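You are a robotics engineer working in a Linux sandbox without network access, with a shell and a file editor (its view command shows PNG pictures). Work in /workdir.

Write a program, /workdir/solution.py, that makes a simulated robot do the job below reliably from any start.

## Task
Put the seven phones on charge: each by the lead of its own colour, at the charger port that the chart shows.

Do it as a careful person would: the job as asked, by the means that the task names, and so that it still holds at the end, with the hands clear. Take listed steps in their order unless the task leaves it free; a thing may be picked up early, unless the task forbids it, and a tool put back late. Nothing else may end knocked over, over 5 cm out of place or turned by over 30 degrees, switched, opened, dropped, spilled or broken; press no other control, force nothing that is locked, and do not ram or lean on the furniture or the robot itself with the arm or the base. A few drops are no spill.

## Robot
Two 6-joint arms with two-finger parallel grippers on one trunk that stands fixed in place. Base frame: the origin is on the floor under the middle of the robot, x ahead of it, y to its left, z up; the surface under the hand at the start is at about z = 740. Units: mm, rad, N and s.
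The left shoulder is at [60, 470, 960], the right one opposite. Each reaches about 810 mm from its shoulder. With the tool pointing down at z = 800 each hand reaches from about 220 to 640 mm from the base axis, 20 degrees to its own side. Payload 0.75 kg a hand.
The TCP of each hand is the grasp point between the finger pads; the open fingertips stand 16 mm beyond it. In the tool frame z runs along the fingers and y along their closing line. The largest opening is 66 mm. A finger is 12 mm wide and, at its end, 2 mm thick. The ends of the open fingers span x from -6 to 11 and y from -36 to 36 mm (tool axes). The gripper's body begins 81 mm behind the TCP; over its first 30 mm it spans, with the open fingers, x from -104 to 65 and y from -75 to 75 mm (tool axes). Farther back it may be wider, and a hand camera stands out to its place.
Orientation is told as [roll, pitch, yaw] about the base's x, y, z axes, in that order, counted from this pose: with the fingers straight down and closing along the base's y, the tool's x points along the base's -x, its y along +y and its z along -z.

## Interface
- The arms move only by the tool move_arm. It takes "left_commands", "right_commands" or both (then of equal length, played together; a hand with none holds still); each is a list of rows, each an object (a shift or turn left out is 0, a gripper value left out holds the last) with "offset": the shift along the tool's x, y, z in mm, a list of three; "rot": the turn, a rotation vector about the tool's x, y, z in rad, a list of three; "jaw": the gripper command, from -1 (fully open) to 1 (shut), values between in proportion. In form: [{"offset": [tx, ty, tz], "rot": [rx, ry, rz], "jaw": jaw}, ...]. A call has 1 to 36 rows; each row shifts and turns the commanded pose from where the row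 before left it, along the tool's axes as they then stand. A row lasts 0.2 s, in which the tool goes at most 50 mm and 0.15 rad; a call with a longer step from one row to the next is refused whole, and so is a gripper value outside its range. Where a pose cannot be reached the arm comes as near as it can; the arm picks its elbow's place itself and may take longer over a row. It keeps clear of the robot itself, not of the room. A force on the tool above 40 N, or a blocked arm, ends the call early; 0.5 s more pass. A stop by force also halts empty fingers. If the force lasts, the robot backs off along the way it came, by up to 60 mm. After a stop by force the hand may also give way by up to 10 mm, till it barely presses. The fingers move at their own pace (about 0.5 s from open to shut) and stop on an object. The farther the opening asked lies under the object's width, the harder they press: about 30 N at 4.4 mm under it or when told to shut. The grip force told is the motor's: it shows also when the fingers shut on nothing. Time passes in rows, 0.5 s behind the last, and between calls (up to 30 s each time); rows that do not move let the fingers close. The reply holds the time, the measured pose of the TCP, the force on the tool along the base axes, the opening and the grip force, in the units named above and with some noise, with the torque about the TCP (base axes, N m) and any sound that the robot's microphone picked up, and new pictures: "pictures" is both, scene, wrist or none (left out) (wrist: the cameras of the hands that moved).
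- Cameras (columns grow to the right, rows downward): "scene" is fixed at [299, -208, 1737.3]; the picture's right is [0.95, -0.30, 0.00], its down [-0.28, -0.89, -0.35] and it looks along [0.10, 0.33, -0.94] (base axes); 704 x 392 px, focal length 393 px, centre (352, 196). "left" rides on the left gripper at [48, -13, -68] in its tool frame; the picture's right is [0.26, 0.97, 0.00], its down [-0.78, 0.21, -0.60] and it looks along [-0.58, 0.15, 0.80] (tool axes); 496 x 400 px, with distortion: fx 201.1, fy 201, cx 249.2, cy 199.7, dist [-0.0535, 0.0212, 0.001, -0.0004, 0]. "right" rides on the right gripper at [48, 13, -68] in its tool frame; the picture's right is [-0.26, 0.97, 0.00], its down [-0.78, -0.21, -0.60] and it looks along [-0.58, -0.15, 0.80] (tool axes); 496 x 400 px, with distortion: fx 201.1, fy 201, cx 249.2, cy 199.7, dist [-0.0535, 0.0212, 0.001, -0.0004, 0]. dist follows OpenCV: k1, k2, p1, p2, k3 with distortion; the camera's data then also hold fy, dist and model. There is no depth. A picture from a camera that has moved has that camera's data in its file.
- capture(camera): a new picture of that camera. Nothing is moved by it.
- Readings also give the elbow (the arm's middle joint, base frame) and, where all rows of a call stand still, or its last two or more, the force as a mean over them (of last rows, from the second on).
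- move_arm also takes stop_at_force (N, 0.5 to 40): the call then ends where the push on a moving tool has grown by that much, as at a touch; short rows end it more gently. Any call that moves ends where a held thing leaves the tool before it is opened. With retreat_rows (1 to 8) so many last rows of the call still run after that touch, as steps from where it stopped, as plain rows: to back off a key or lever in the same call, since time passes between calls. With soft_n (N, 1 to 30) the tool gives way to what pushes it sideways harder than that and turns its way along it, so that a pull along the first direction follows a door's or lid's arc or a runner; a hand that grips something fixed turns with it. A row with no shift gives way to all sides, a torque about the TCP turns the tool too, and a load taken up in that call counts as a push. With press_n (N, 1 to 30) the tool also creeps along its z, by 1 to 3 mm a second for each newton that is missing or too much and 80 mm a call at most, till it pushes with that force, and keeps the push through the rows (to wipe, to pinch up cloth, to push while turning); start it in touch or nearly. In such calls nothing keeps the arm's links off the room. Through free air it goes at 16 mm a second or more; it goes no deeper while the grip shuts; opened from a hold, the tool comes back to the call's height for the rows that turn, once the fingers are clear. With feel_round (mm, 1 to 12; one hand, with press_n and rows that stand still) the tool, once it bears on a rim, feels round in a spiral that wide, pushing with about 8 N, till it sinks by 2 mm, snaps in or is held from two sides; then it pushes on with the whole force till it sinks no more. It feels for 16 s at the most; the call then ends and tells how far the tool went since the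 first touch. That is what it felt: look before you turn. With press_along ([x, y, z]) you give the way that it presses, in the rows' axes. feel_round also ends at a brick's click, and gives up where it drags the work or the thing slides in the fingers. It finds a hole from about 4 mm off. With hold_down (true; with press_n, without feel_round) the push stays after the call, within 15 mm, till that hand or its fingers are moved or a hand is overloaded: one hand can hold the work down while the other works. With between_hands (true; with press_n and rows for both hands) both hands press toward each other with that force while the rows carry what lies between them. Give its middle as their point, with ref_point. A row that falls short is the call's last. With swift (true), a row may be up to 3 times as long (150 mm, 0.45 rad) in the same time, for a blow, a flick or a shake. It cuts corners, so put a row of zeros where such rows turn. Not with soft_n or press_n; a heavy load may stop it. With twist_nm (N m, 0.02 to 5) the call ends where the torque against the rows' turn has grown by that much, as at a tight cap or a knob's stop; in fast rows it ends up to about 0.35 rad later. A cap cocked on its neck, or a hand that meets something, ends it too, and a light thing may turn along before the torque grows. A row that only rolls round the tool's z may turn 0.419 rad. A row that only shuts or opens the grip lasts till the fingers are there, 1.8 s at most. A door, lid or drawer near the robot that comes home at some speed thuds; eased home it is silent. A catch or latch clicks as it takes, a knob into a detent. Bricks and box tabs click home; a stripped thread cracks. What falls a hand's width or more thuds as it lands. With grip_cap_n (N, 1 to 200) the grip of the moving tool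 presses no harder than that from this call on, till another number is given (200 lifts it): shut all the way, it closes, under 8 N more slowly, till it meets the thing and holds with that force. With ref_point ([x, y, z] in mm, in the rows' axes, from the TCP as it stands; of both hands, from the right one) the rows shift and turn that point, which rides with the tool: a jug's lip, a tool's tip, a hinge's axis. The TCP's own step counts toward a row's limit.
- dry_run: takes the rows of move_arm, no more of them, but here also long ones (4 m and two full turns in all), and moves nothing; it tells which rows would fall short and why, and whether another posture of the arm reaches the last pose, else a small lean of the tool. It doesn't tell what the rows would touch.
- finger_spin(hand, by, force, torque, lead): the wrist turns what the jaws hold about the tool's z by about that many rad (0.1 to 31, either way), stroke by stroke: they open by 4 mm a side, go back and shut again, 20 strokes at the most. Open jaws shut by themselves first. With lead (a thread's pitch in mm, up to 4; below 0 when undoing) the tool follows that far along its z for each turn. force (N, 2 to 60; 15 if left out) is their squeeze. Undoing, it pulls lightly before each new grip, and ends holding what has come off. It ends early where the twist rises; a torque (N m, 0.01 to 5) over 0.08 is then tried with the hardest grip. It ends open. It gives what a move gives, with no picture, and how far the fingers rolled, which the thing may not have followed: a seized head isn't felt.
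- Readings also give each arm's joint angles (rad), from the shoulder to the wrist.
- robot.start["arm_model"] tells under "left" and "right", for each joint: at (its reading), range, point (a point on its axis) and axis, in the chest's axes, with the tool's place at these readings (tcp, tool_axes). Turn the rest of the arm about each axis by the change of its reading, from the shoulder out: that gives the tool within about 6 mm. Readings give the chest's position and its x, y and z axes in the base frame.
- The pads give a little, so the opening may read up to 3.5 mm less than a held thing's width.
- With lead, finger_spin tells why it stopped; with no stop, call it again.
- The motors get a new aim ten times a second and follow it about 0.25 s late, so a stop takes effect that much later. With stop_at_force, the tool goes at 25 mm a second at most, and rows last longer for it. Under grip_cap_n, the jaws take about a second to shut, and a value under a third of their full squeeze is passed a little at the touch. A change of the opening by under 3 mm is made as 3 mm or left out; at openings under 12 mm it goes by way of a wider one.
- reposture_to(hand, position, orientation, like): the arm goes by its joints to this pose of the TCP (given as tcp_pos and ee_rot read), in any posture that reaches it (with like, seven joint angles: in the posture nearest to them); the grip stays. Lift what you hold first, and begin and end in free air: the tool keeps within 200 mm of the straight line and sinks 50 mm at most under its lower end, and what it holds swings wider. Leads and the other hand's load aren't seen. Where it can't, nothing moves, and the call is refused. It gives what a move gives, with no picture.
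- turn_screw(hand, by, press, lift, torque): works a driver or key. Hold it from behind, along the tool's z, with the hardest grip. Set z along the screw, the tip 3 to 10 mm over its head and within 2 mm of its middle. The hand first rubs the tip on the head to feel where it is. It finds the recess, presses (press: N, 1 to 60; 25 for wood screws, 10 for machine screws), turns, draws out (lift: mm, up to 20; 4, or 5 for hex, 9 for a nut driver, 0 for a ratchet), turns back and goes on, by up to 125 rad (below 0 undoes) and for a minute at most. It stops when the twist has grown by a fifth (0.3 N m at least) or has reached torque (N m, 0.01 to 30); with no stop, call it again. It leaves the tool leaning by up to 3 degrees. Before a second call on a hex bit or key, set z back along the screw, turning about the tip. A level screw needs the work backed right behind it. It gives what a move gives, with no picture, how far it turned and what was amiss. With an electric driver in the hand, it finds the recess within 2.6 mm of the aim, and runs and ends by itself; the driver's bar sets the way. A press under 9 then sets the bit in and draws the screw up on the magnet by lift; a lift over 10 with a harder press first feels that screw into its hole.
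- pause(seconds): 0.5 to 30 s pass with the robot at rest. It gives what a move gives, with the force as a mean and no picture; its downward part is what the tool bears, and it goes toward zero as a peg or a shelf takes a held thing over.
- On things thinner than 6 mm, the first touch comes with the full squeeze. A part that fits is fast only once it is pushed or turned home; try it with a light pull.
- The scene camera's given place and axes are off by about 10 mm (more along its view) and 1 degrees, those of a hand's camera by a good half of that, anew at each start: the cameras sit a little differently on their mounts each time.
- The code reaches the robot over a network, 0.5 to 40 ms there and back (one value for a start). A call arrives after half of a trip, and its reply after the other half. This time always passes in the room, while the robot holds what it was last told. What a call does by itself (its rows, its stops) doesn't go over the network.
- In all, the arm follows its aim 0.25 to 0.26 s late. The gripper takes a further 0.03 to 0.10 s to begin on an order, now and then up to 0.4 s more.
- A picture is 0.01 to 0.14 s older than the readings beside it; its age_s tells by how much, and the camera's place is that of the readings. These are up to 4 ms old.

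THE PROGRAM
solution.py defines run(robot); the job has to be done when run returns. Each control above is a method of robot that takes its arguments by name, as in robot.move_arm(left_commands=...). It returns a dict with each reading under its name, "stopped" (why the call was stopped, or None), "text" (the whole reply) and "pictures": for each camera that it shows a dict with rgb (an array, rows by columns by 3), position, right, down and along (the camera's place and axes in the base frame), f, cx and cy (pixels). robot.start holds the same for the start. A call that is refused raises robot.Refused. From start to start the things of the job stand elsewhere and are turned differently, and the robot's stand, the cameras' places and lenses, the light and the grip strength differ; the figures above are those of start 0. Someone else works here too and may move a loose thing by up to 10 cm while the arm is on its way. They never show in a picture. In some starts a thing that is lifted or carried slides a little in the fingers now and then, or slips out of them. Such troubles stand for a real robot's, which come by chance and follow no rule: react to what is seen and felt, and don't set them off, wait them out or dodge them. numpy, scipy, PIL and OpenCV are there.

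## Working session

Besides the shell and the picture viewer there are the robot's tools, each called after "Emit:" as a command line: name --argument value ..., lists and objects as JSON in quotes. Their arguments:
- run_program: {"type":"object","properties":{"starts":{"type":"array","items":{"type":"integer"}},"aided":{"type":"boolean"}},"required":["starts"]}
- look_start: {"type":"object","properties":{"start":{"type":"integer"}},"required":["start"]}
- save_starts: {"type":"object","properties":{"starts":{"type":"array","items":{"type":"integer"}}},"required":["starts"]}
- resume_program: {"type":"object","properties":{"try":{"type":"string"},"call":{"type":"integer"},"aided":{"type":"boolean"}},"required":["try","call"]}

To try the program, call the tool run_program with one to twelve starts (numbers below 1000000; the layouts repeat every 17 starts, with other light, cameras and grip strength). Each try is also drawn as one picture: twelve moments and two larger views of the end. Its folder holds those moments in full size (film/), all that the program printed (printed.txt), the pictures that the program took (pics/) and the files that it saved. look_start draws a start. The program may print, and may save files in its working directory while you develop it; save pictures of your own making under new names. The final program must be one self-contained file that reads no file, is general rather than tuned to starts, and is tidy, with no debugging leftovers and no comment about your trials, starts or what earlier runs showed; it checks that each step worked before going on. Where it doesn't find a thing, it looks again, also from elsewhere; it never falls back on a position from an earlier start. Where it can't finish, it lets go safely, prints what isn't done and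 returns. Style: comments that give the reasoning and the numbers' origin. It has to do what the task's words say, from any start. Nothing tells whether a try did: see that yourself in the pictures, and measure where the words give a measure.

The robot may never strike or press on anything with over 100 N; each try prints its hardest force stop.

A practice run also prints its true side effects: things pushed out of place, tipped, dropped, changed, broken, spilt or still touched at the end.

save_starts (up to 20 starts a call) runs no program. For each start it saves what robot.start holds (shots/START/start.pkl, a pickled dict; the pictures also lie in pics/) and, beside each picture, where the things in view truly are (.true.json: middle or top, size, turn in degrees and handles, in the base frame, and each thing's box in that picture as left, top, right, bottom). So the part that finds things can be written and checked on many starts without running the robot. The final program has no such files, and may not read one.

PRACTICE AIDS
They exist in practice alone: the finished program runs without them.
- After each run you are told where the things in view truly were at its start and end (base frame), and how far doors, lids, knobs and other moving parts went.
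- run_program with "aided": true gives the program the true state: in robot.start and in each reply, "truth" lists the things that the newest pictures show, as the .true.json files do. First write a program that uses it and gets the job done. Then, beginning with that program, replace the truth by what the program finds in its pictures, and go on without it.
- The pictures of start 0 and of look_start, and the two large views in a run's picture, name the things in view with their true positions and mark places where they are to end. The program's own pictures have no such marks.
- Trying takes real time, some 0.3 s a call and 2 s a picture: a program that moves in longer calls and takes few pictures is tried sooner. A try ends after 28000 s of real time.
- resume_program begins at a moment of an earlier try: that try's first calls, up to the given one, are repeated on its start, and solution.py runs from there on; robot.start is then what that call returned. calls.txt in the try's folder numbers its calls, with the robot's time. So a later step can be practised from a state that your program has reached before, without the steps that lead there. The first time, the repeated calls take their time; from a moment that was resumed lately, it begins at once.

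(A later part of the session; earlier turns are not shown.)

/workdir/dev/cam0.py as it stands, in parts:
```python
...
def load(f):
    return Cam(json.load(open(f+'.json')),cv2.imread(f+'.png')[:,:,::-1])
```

View /workdir/v/a.png

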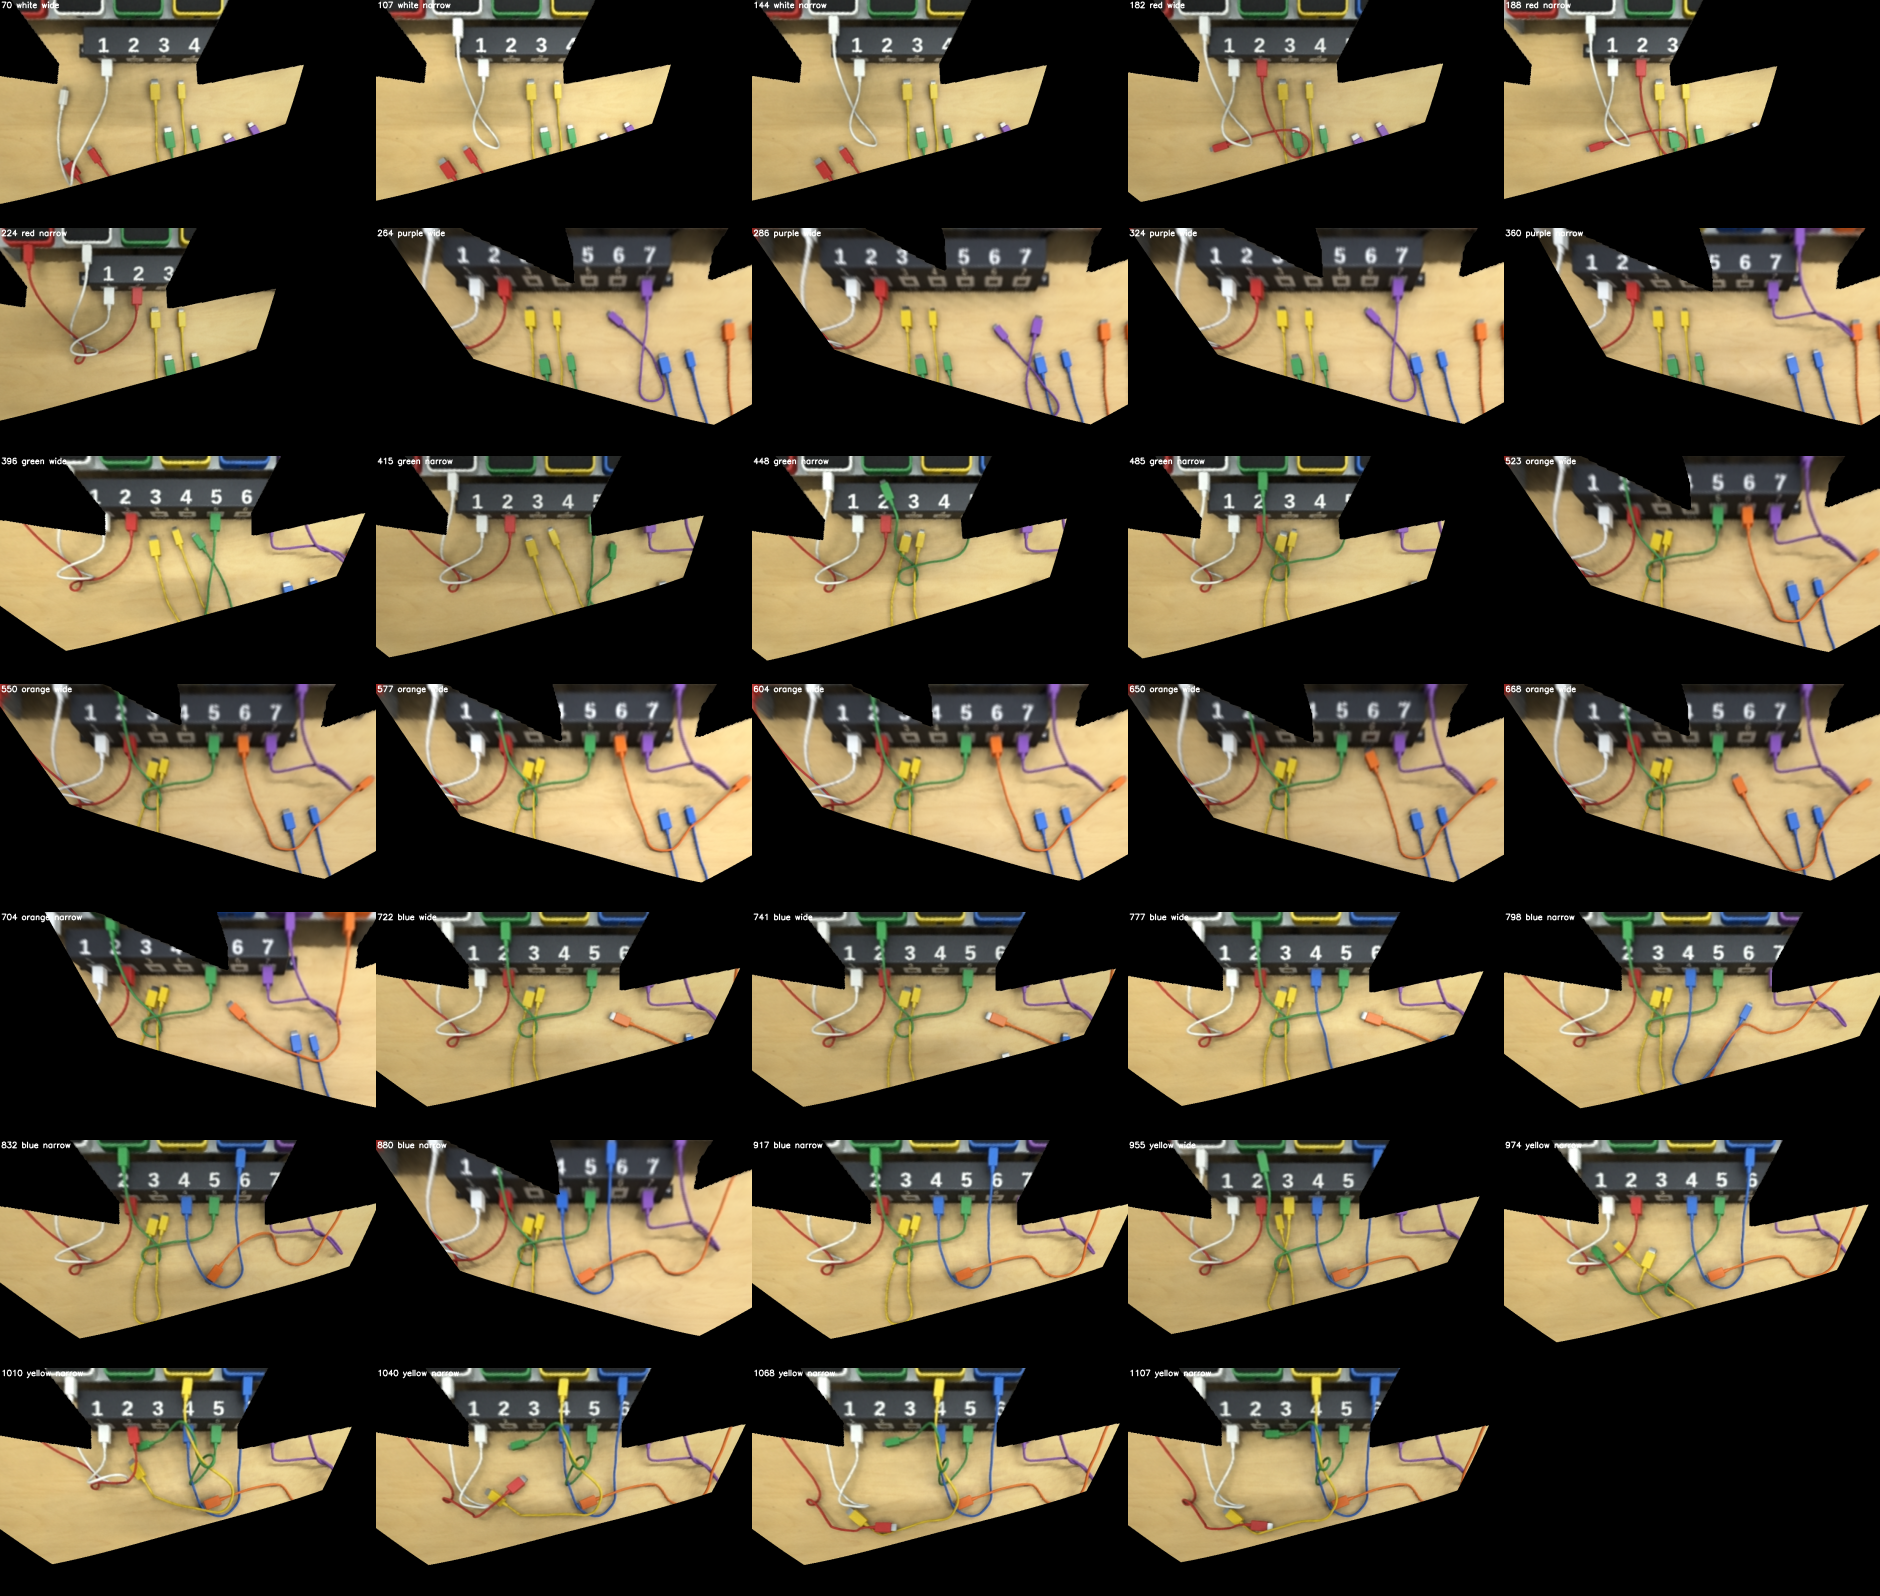

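```bash
cd /workdir; cat > dev/n.sh <<'EOF'
#!/bin/bash
# dev/n.sh run_start from:to ...
r=$(ls -d /workdir/runs/${1/_/_start}* | head -1); shift
for a in "$@"; do awk -v a=${a%:*} -v b=${a#*:} '{n=substr($1,2)+0} n>=a&&n<=b' $r/notes.txt | grep -v " gap \| down " | cut -c1-${W:-125}; echo; done
EOF
chmod +x dev/n.sh; dev/n.sh 019_8 77:106 423:444 858:875 | grep -v feel
```

```text
#78   shut 13.40 28.10 [-0.86  0.77  0.66 -0.33 -0.62 -0.55]
#81   measure 0.88 36 [  3.39  -0.29  -1.68   0.24 -17.63  -0.12] 11.80
#81   locate (0.82 153 [-0.27  0.26  0.67 -0.05 -0.05 -0.08])
#82   measure 0.83 35 [-0.42 -0.1   0.74  0.08 -0.87 -0.07] 11.80
#82   locate (0.78 150 [ 0.17  0.08  0.28 -0.08 -0.13 -0.04])
#95   push 2.00 [ 2.55 -0.63  0.07] [-14.3   4.7   3.2] ([545.0, 258.0, 796.0] 90.00 88)
#96   push 4.00 [ 2.84 -0.68 -0.04] [-15.8   4.3   2.9] ([545.0, 258.0, 796.0] 90.00 88)
#97   push 6.00 [ 3.07 -0.69  0.  ] [-16.6   3.2   1.8] ([545.0, 258.0, 796.0] 90.00 88)
#98   push 8.00 [ 4.09 -1.05 -0.25] [-15.4   3.3   2.7] ([546.0, 257.0, 796.0] 90.00 88)
#99   push 10.00 [ 4.21 -1.1  -0.46] [-23.9   4.6   3.2] ([546.0, 257.0, 796.0] 90.00 88)
#100   push 12.00 [ 4.31 -1.09 -0.47] [-17.9   1.7   4.4] ([546.0, 257.0, 796.0] 90.00 88)
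#101   push 14.00 [ 4.41 -0.99 -0.47] [-28.4   4.7   1.6] ([546.0, 258.0, 796.0] 90.00 88)
#102   push 16.00 [ 4.61 -0.93 -0.58] [-23.    1.6   2.2] ([546.0, 258.0, 796.0] 90.00 88)
#103   relaxed [ 4.31 -0.53 -0.37] [-4.   0.6  5.5]
#106   sitting white narrow 1.00 [-4.09 -0.14  0.2   0.31  1.54  0.1 ] ([546.0, 258.0, 796.0] 90.00 89)

#423   shut 11.80 27.90 [-0.59  1.04 -0.43  0.17 -0.19  2.23]
#426   measure 0.85 33 [ 2.59 -0.32  1.1  -0.05 -3.49 -0.62] 11.80
#426   locate (0.69 223 [ 0.07  0.02  0.52  0.04 -0.05 -0.16])
#427   measure 0.70 28 [ 5.27 -0.15 -0.16  0.04  0.33 -0.43] 11.80
#427   locate (0.72 202 [ 0.27  0.09  0.26  0.02 -0.03 -0.13])
#439   push 2.00 [5.53 2.89 0.6 ] [-5.1  4.6  1.7] ([540.0, 176.0, 798.0] -89.00 88)
#440   push 4.00 [9.63 4.07 2.89] [-8.6  4.   4.5] ([544.0, 177.0, 800.0] -89.00 88)
#441   relaxed [9.49 3.61 0.67] [-5.9  5.5  2.7]

#858   measure 0.85 33 [ 2.34 -0.12 -0.05  0.43 -5.79  0.77] 11.80
#858   locate (0.69 196 [-0.06 -0.28 -0.17  0.09  0.01 -0.09])
#870   push 2.00 [ 0.4  -1.25 -1.08] [ 2.4 -9.  -1.1] ([538.0, 5.0, 791.0] -92.00 108)
#871   push 4.00 [ 7.35  5.37 -0.81] [-7.4  3.9  2.2] ([544.0, 11.0, 792.0] -91.00 108)
#872   relaxed [7.29 4.32 0.64] [-11.1  10.4   3.9]
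```

```bash
cd /workdir; python - <<'EOF'
import pickle,numpy as np
for st,rng in (('3',list(range(134,140))+list(range(289,295))),):
    s,l=pickle.load(open(f'/workdir/runs/019_start{st}/log.pkl','rb'))
    for n in rng:
        x=l[n-1];r=x['r'];c=x['args'].get('left_commands')
        print(n,len(c) if c else None,[q['jaw'] for q in c or [] if 'jaw' in q],r['left_tcp_pos'],r['left_force'],r['left_opening'],r['left_grasp_force'],r['stopped'] and r['text'].split('\n')[-1][60:])
EOF
```

```text
134 4 [] [487.8, -0.2, 774.2] [-29.8, 14.8, 4.4] 16.0 28.0 None
135 4 [] [487.8, -0.0, 774.6] [-4.4, 3.9, 2.5] 16.0 28.3 ts limit at 40 N (the readings are from after the stop); the commanded pose is now the measured one
136 4 [] [486.0, 1.4, 774.5] [19.5, -20.9, -7.9] 16.0 27.8 None
137 7 [] [471.4, 2.5, 825.9] [-1.3, 3.8, -0.3] 0.0 21.8 the commanded pose is now the measured one
138 3 [0.1696969696969698] [471.4, 2.4, 825.9] [-1.4, 2.1, 0.8] 27.0 0.1 None
139 5 [] [447.2, 2.3, 853.8] [7.1, -11.4, -4.2] 27.0 0.1 None
289 4 [] [491.5, 93.4, 774.0] [-28.9, 12.2, 6.2] 16.0 27.9 None
290 4 [] [491.4, 93.4, 774.3] [-0.7, 1.5, 1.7] 16.0 28.5 ts limit at 40 N (the readings are from after the stop); the commanded pose is now the measured one
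291 4 [] [489.0, 93.9, 774.0] [17.5, -13.3, -7.2] 16.0 27.8 None
292 7 [] [475.3, 96.1, 830.5] [-2.3, 2.8, 0.2] 0.0 22.0 the commanded pose is now the measured one
293 3 [0.1696969696969698] [475.2, 95.7, 830.5] [-0.2, 1.2, 0.0] 27.0 0.0 None
294 6 [] [455.6, 96.6, 863.6] [6.4, -7.0, -3.2] 27.0 0.1 None
```

```bash
cd /workdir; wc -l src/*.py; cat src/d_arm.py
```

```text
  208 src/a_geom.py
  165 src/b_station.py
   52 src/c_hand.py
  180 src/c_plugs.py
   49 src/c_tags.py
  260 src/d_arm.py
  150 src/e_hold.py
  385 src/f_job.py
   22 src/g_run.py
 1471 total


# ---------------------------------------------------------------- the arms

DOWN = np.diag([-1.0, 1.0, -1.0])  # the tool's axes with the fingers straight down
JOINTS = [0, 1, 3, 4, 5, 6]  # the third of the seven readings belongs to no joint


def aim(point, lean, heading=0.0):
    """A hand pose whose fingers lean forward from straight down and face along `heading`."""
    return Pose(turn(heading * Z) @ turn(-lean * Y) @ DOWN, point)


class Chain:
    """One arm's kinematics, from the robot's own model."""

    def __init__(self, start, side):
        model = start["arm_model"][side]
        chest = np.array(start["chest position"])
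        self.at = np.array(model["at"])[JOINTS]
        self.limits = np.array(model["range"])[JOINTS]
        self.points = np.array(model["point"])[JOINTS] + chest
        self.axes = unit(np.array(model["axis"])[JOINTS])
        self.tool = Pose(Rotation.from_matrix(np.array(model["tool_axes"]).T).as_matrix(), model["tcp"] + chest)

    def forward(self, q):
        """Tool pose and its Jacobian."""
        link, points, axes = Pose(), [], []
        for point, axis, R in zip(self.points, self.axes, turn(self.axes * (q - self.at)[:, None])):
            points.append(link(point))
            axes.append(link.R @ axis)
            link = link @ Pose(R, point - R @ point)
        tool = link @ self.tool
        return tool, np.vstack([np.cross(axes, tool.p - np.array(points)).T, np.array(axes).T])

    def solve(self, pose, q):
        """Joint angles near q that give this pose, or None."""
        q = np.array(q, float)
        for _ in range(40):
            tool, J = self.forward(q)
            step = np.linalg.lstsq(J, pose.minus(tool), rcond=None)[0]
            if abs(step).max() < 1e-6:
                return q
            q += step * min(1, 0.4 / abs(step).max())
        return None

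    def posture(self, pose):
        """The one set of joint angles for this pose with the elbow up and the wrist bent its usual way."""
        away = pose.p - self.points[0]
        turned = self.axes[0, 2] * np.arctan2(away[1], away[0])
        q = self.solve(pose, [turned, 0.6, 1.6, -0.5, 0.8, turned + 0.5])
        if q is not None and np.sin(q[4]) < 0:
            q = self.solve(pose, q * [1, 1, 1, 1, -1, 1] + [0, 0, 0, np.pi, 0, np.pi])
        if q is None:
            return None
        q = (q + np.pi) % (2 * np.pi) - np.pi
        return q if ((q > self.limits[:, 0] + 0.02) & (q < self.limits[:, 1] - 0.02)).all() else None


class Arm:
    """Moves one hand in the station's frame and learns, from every picture, where it truly is.

    A Kalman filter holds the station's place in the base frame (x, y, z, yaw), the six joints'
    zero errors, what is left of the camera mount's error, and a small local error (gear play)
    that fades as the hand moves on.
    """
    STATIC = np.r_[100, 100, 4, 0.2, np.array([1.2, 0.6, 0.6, 3.5, 2, 3.5]) * DEG, [0.7] * 3, [0.3 * DEG] * 3]
    LOCAL = np.r_[[0.5] * 3, [0.15 * DEG] * 3]
    STIFFNESS = 1e3 * np.array([76, 220, 232, 58, 120, 20])  # N mm per rad, from torque and lag in a push

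    def __init__(self, robot, side):
        self.robot, self.side = robot, side
        self.sign = 1 if side == "left" else -1
        self.chain = Chain(robot.start, side)
        self.mount = nominal_mount(side)
        self.state = np.r_[500.0, 100.0, TABLE_Z, np.zeros(19)]  # a rough middle of the table
        self.doubt = np.diag(np.r_[self.STATIC, self.LOCAL] ** 2)
        self.q = self.wood = None
        self.read(robot.start)
        self.command = self.told

    def read(self, reply):
        def own(name):
            return np.array(reply[f"{self.side}_{name}"], float)
        self.told = Pose(Rotation.from_euler("xyz", own("ee_rot")).as_matrix() @ DOWN, own("tcp_pos"))
        # Joint readings come in steps of 0.1 degree, 1 mm at the hand; the pose reads ten times finer.
        coarse = own("joint angles")[JOINTS]
        tool, J = self.chain.forward(coarse)
        weighted = J.T @ spread([0.05] * 3, [0.03 * DEG] * 3)
        q = coarse + np.linalg.solve(weighted @ J + spread([0.1 * DEG] * 6), weighted @ self.told.minus(tool))
        if self.q is not None:
            keep = np.r_[np.ones(16), np.full(6, np.exp(-abs(q - self.q).sum() / 0.3))]
            self.state *= keep
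            self.doubt = self.doubt * np.outer(keep, keep) + np.diag(np.r_[np.zeros(16), self.LOCAL ** 2] * (1 - keep ** 2))
        self.q, self.reply = q, reply
        self.opening, self.force = float(own("opening")), own("force")

    @staticmethod
    def station_in_base(state):
        return Pose(turn(state[3] * Z), state[:3])

    def in_base(self, vector):
        return turn(self.state[3] * Z) @ vector

    def camera_at(self, q, state):
        tool = self.chain.forward(q + state[4:10])[0]
        return (self.station_in_base(state).inv() @ tool @ self.mount.moved(state[10:16])).moved(state[16:])

    @property
    def camera(self):
        return self.camera_at(self.q, self.state)

    @property
    def hand(self):
        return self.camera @ self.mount.inv()

    def joints_for(self, hand):
        """The readings at which the fingers would truly have this pose, or None."""
        camera = (hand @ self.mount).moved(-self.state[16:])
        q = self.chain.posture(self.station_in_base(self.state) @ camera @ self.mount.moved(self.state[10:16]).inv())
        return None if q is None else q - self.state[4:10]

    # ---- seeing

    def picture(self):
        pictures = self.reply["pictures"] or self.robot.capture(camera=self.side)["pictures"]
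        picture = Picture(pictures[self.side])
        picture.fingers = finger_mask(picture, self.mount, self.opening)
        self.wood = wood_in(picture) if self.wood is None else self.wood
        picture.balanced = (picture.rgb * WOOD / self.wood).astype(np.float32)
        return picture

    def camera_slopes(self):
        camera = self.camera
        return slopes(lambda step: self.camera_at(self.q, self.state + step).minus(camera), len(self.state))

    def learn(self, fit):
        """Takes in a measured camera pose."""
        before = self.state
        noise = np.linalg.inv(fit.information + spread([1e3] * 3, [10] * 3))
        for _ in range(3):
            H = self.camera_slopes()
            gain = self.doubt @ H.T @ np.linalg.inv(H @ self.doubt @ H.T + noise)
            self.state = before + gain @ (fit.pose.minus(self.camera) + H @ (self.state - before))
        self.doubt = self.doubt - gain @ H @ self.doubt

    def locate(self, picture, afresh=False, covered=0):
        """Matches the station to the picture and learns from it. Returns the fit, or None."""
        hidden = cv2.dilate(picture.fingers | covered, np.ones((7, 7)))

        def usable(camera, edges, uv):
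            return ~behind_charger(camera.p, edges.points) & (sample(hidden, uv) == 0)

        H = self.camera_slopes()
        doubt = H @ self.doubt @ H.T
        if afresh:
            guesses = search_station(picture, self.told @ self.mount, hidden)
            prior = spread([20] * 3, [3 * DEG] * 3)
        else:
            draws = np.random.default_rng(0).multivariate_normal(np.zeros(6), doubt, 12)
            guesses = [self.camera] + [self.camera.moved(1.5 * draw) for draw in draws]
            prior = np.linalg.inv(9 * doubt)
        fits = []
        for guess in guesses:
            fits.append(fit_edges([(picture, picture.value, STATION, usable)], guess, prior, (5, 4, 3, 2, 2, 1.5, 1.5)))
            if fits[-1].share > 0.8 and not afresh:
                break
        # A right match seats over 80 % of the edges that leads do not cover, a wrong one under half.
        fit = max(fits, key=lambda f: len(f.seated), default=None)
        if fit is None or fit.share < 0.55 or len(fit.seated) < 25:
            return None
        self.learn(fit)
        return fit

    # ---- moving

    def rows_to(self, pose, pace=35.0, count=1):
        """Rows that take the command straight to this base-frame pose at `pace` mm a row."""
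        start, change, rows = self.command, pose.minus(self.command), []
        count = max(count, int(np.ceil(max(np.linalg.norm(change[:3]) / pace, np.linalg.norm(change[3:]) / 0.12))))
        for k in range(1, count + 1):
            # The robot keeps only tenths of a millimetre of a row, so the rest is carried on.
            step = self.command.inv() @ start.moved(change * k / count)
            offset, rot = step.p.round(1), turn_vector(step.R).round(3)
            rows.append({"offset": offset.tolist(), "rot": rot.tolist()})
            self.command = self.command @ Pose(turn(rot), offset)
        return rows

    def play(self, rows, look):
        for first in range(0, len(rows), 36):
            last = first + 36 >= len(rows)
            self.read(self.robot.move_arm(**{f"{self.side}_commands": rows[first:first + 36]},
                                          **({"pictures": "wrist"} if look and last else {})))
            if self.reply["stopped"]:
                self.command = self.told
                raise Trouble(self.reply["stopped"])

    def finish(self, rows, opening=None, look=False):
        """Plays the rows, with the fingers going to `opening` on the way, and comes to rest."""
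        # A picture is older than its readings, so the arm must stand still before it is taken.
        rows = rows + [{}, {}]
        if opening is not None:
            rows[0]["jaw"] = 1 - opening / 33
        self.play(rows, look)

    def needs(self, hand):
        q = self.joints_for(hand)
        if q is None:
            raise Trouble(f"the {self.side} hand cannot reach {hand.p.round()}")
        return q

    def go(self, hand, pace=20.0, **more):
        """Straight to this hand pose."""
        self.finish(self.rows_to(self.chain.forward(self.needs(hand))[0], pace), **more)

    def swing(self, q, **more):
        """To these joint angles by the joints, which never folds the wrist through its dead point."""
        start = self.chain.solve(self.command, self.q)
        start = self.q if start is None else start
        goal = self.chain.forward(q)[0].p
        count = int(max(abs(q - start).max() / 0.12, np.linalg.norm(goal - self.command.p) / 32)) + 1
        floor, rows = min(goal[2], self.command.p[2]), []
        for k in range(1, count + 1):
            # The joints' way is an arc, which must not sag toward the table.
            pose = self.chain.forward(start + (q - start) * k / count)[0]
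            rows += self.rows_to(pose.shifted(max(floor - pose.p[2], 0) * Z), 45.0)
        self.finish(rows, **more)

    def travel(self, hand, **more):
        self.swing(self.needs(hand), **more)

    def nudge(self, shift, pace=10.0, **more):
        """Shifts the command, and so keeps what earlier nudges did against the joints' friction."""
        self.finish(self.rows_to(self.command.shifted(self.in_base(shift)), pace, 2), **more)

    def rise(self):
        """Up to where the fingertips pass 25 mm over the phones."""
        if self.hand.p[2] < 100:
            self.nudge((105 - self.hand.p[2]) * Z, pace=20)

    def grip(self, opening, look=False):
        self.finish([{}], opening, look)

    def ease(self, hand):
        """Degrees to spare at this pose before the wrist's dead point, a joint's stop or a straight elbow."""
        q = self.joints_for(hand)
        if q is None:
            return -np.inf
        stops = np.minimum(q - self.chain.limits[:, 0], self.chain.limits[:, 1] - q).min()
        return min(q[4] - 8 * DEG, 2 * (stops - 2 * DEG), (q[2] - 30 * DEG) / 2, (130 * DEG - abs(q[3])) / 3) / DEG

    def give(self, point, force):
        """How far the command must lie beyond the hand (base frame) to push with `force` at its `point`."""
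        tool, J = self.chain.forward(self.q)
        force = self.in_base(force)
        return J @ (J.T @ np.r_[force, np.cross(tool.R @ point, force)] / self.STIFFNESS)


class Trouble(Exception):
    """A step did not work out."""
```

```bash
cd /workdir; cat src/e_hold.py
```

```text
# ---------------------------------------------------------------- one plug in one hand

FINGERTIP = np.array([[-0.4, 0, 16], [9.3, 0, 16]])  # its front and rear corner, tool frame
CARRY_Z = 85.0  # plugs travel 20 mm above the phones
GAP = 5.5  # from finger to plug before the grip: twice the hand's error, yet little room for a cord

End = namedtuple("End", "colour plug")
# The fingers lean forward by `lean` and meet the lead `back` mm behind the plug's shoulder.
Grip = namedtuple("Grip", "arm lean back")


def hand_at(plug, pose, grip):
    """The hand that grips a plug in this pose, with the fingertips as low as its underside."""
    hand = aim([0, 0, 0], grip.lean, pose.heading)
    tips, spot = hand(FINGERTIP), pose(-grip.back * X)
    under = pose(-min(grip.back, plug.length) * X)[2] - plug.height / 2
    # Heights from one picture are up to 3 mm off, so a plug that seems so near a top lies on it.
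    top = CHARGER_TOP if spot[0] > 0 and under > CHARGER_TOP - 5 else 0
    return hand.shifted(np.r_[spot[:2] - tips.mean(0)[:2], max(under - 3, top) - tips[:, 2].min()])


def hand_points(opening):
    """Points on the outside of the fingers, the camera and the gripper's body (tool frame)."""
    up = np.arange(0, 84, 4.0)[:, None]
    finger = np.vstack([[x, opening / 2 + 2.1, 16] + up * [slope, 0.44, -1]
                        for x, slope in ((-0.4, -0.37), (4.5, -0.08), (9.3, 0.2))])
    return np.vstack([finger, finger * [1, -1, 1], np.mgrid[35:66:10, -36:37:12, -56:-55].reshape(3, -1).T,
                      np.mgrid[-104:66:13, -75:76:15, -81:-80].reshape(3, -1).T])


def clearance(points, columns):
    """How far the points stay from upright columns, each given as its x range, y range and top."""
    x, y, z = points.T[..., None]
    near, far, right, left, top = np.transpose(columns)
    return np.max([near - x, x - far, right - y, y - left, z - top], 0).min()


class Hold:
    """A plug between the fingers; `inside` is its pose in the hand's frame."""

    def __init__(self, end, grip, inside):
        self.end, self.grip, self.inside = end, grip, inside
        self.arm, self.plug = grip.arm, end.plug

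    @property
    def tip(self):
        return (self.arm.hand @ self.inside)(self.plug.tongue * X)

    def hand_for(self, tip):
        """The hand pose that holds the plug level and straight with its tip at this point."""
        return Pose(p=tip - self.plug.tongue * X) @ self.inside.inv()

    def check(self):
        # The pads give by about half a millimetre; a cord or the other kind of plug makes nearly four.
        if abs(self.arm.opening + 0.6 - self.plug.width) > 1.3:
            raise Trouble(f"the fingers are {self.arm.opening} mm apart, which is not the plug's width")

    def lift(self, columns):
        """Draws the plug back from whatever is over it, and raises it."""
        pose, half = self.arm.hand @ self.inside, self.plug.width / 2
        body = pose(np.mgrid[-self.plug.length:self.plug.tongue:8j, -half:half:3j, 0:1].reshape(3, -1).T)
        back = next((b for b in range(0, 60, 5) if clearance(body - b * X, columns) > 3), 60)
        if back:
            self.arm.nudge(-back * X + Z)
        self.arm.nudge(max(CARRY_Z - pose.p[2], 0) * Z, pace=15)

    def lay_down(self, pose):
        hand = hand_at(self.plug, pose, self.grip)
        self.arm.travel(hand.shifted(CARRY_Z * Z))
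        self.arm.go(hand.shifted(10 * Z))
        self.arm.nudge((hand.p[2] + 2 - self.arm.hand.p[2]) * Z)

    def measure(self):
        """Finds the plug between the fingers, and the hand before the station, in the last picture."""
        arm = self.arm
        self.check()
        picture = arm.picture()
        near = finger_mask(picture, arm.mount, arm.opening, [np.sign(arm.mount.p[1])])
        # The fingers leave it free only to slide and pivot in their own plane.
        prior = spread(3, 0.3, 3, 1 * DEG, 5 * DEG, 1 * DEG)
        fit = fit_plug(picture, arm.mount, *self.end, self.inside, prior, hidden=near)
        if fit.share < 0.75:
            slips = [self.inside @ Pose(turn(pitch * DEG * Y), shift * X) for pitch in (-15, 0, 15) for shift in (-4, 4)]
            fit = max([fit] + [fit_plug(picture, arm.mount, *self.end, slip, prior, 8, near) for slip in slips],
                      key=lambda f: f.share)
        note('  measure', fit.share, len(fit.seated), (self.inside.inv() @ fit.pose).minus(Pose()) * SC, arm.opening)  #dev
        snap(picture, arm.mount, self.plug, fit.pose)  #dev
        if fit.share < 0.6:
            raise Trouble("the plug cannot be made out between the fingers")
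        self.inside = fit.pose
        if self.inside.inv()(FINGERTIP)[:, 0].max() > -2:
            raise Trouble("the fingers are too far forward for the plug to go home")
        c = arm.hand  #dev
        fit = arm.locate(picture, covered=picture.cover([(arm.mount.inv() @ self.inside)(body_corners(self.plug, 1))]))
        note('  locate', fit and (fit.share, len(fit.seated), arm.hand.minus(c) * SC))  #dev

    def line_up(self, mouth):
        """Brings the tip up to the mouth, until it touches or is 3 mm in."""
        arm = self.arm
        arm.go(self.hand_for(mouth - 19 * X), pace=10, look=True)
        self.measure()
        # While all joints keep turning one way their friction stays the same, so small
        # corrections are followed; once one reverses, the hand sticks for millimetres.
        for gap in (14, 10, 7, 5, 3.5, 2.5):
            arm.nudge((mouth - gap * X - self.tip) * [1, 0.6, 0.6])
            note('  gap', gap, self.tip - mouth, arm.force)  #dev
        # The force reading is mostly friction, so the touch shows as the hand falling behind.
        lag = 0.0
        while lag < 2.0 and self.tip[0] < mouth[0] + 3:
            before = self.tip[0]
            arm.nudge(X + (mouth - self.tip) * [0, 0.6, 0.6])
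            lag = max(0.0, lag + 1 - (self.tip[0] - before))
            note('  feel', lag, self.tip - mouth, arm.force)  #dev

    def push(self, mouth):
        """Pushes straight in, ever harder, and relaxes. Returns whether the plug went home."""
        arm, touch, free = self.arm, self.tip, self.arm.command
        # A plug goes its last 3 or 4 mm in one jump; the tip's place is known to about one.
        home, firm, aside = mouth[0] + self.plug.tongue - 2.2, 0, np.zeros(3)
        for force in np.arange(2, 35, 2.0):
            # Pivoting between the pads, the plug would buckle sideways unless the hand is held to its line.
            aside = 0.8 * aside + 0.6 * (touch - self.tip) * [0, 1, 1]
            pushing = free.shifted(arm.in_base(aside + (self.tip - touch) * X))
            arm.finish(arm.rows_to(pushing.moved(arm.give(self.inside(self.plug.tongue * X), force * X)), 10, 2))
            note('  push', force, self.tip - mouth, arm.force, tru(arm.reply, f'{self.plug.name} {self.end.colour} plug'))  #dev
            firm += self.tip[0] > home
            missed = abs(self.tip - touch)[1:].max() > 3 or (force >= 16 and self.tip[0] < mouth[0] + 0.5)
            # The robot would stop at 40 N and back off, taking the plug out again.
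            if firm == 3 or missed or np.linalg.norm(arm.force) > 34:
                break
        arm.finish(arm.rows_to(free.shifted(arm.in_base((self.tip - touch - 2) * X)), 10))
        note('  relaxed', self.tip - mouth, arm.force)  #dev
        return firm > 0

    def insert(self, mouth):
        arm = self.arm
        # Coming down close to the station keeps the cords of other leads behind the plug.
        arm.travel(self.hand_for((mouth - 40 * X) * [1, 1, 0] + CARRY_Z * Z))
        arm.go(self.hand_for(mouth - 32 * X + 12 * Z), look=True)
        self.measure()
        # The mouth's chamfer catches about a millimetre, so that is the step of the search.
        for aside in (0 * Z, 0.9 * Z, -0.9 * Z, 1.2 * Y, -1.2 * Y):
            self.line_up(mouth + aside)
            if self.push(mouth + aside):
                return
            note('  MISSED')  #dev
            arm.nudge((mouth[0] - 30 - self.tip[0]) * X)
        raise Trouble("the plug does not go in")
```

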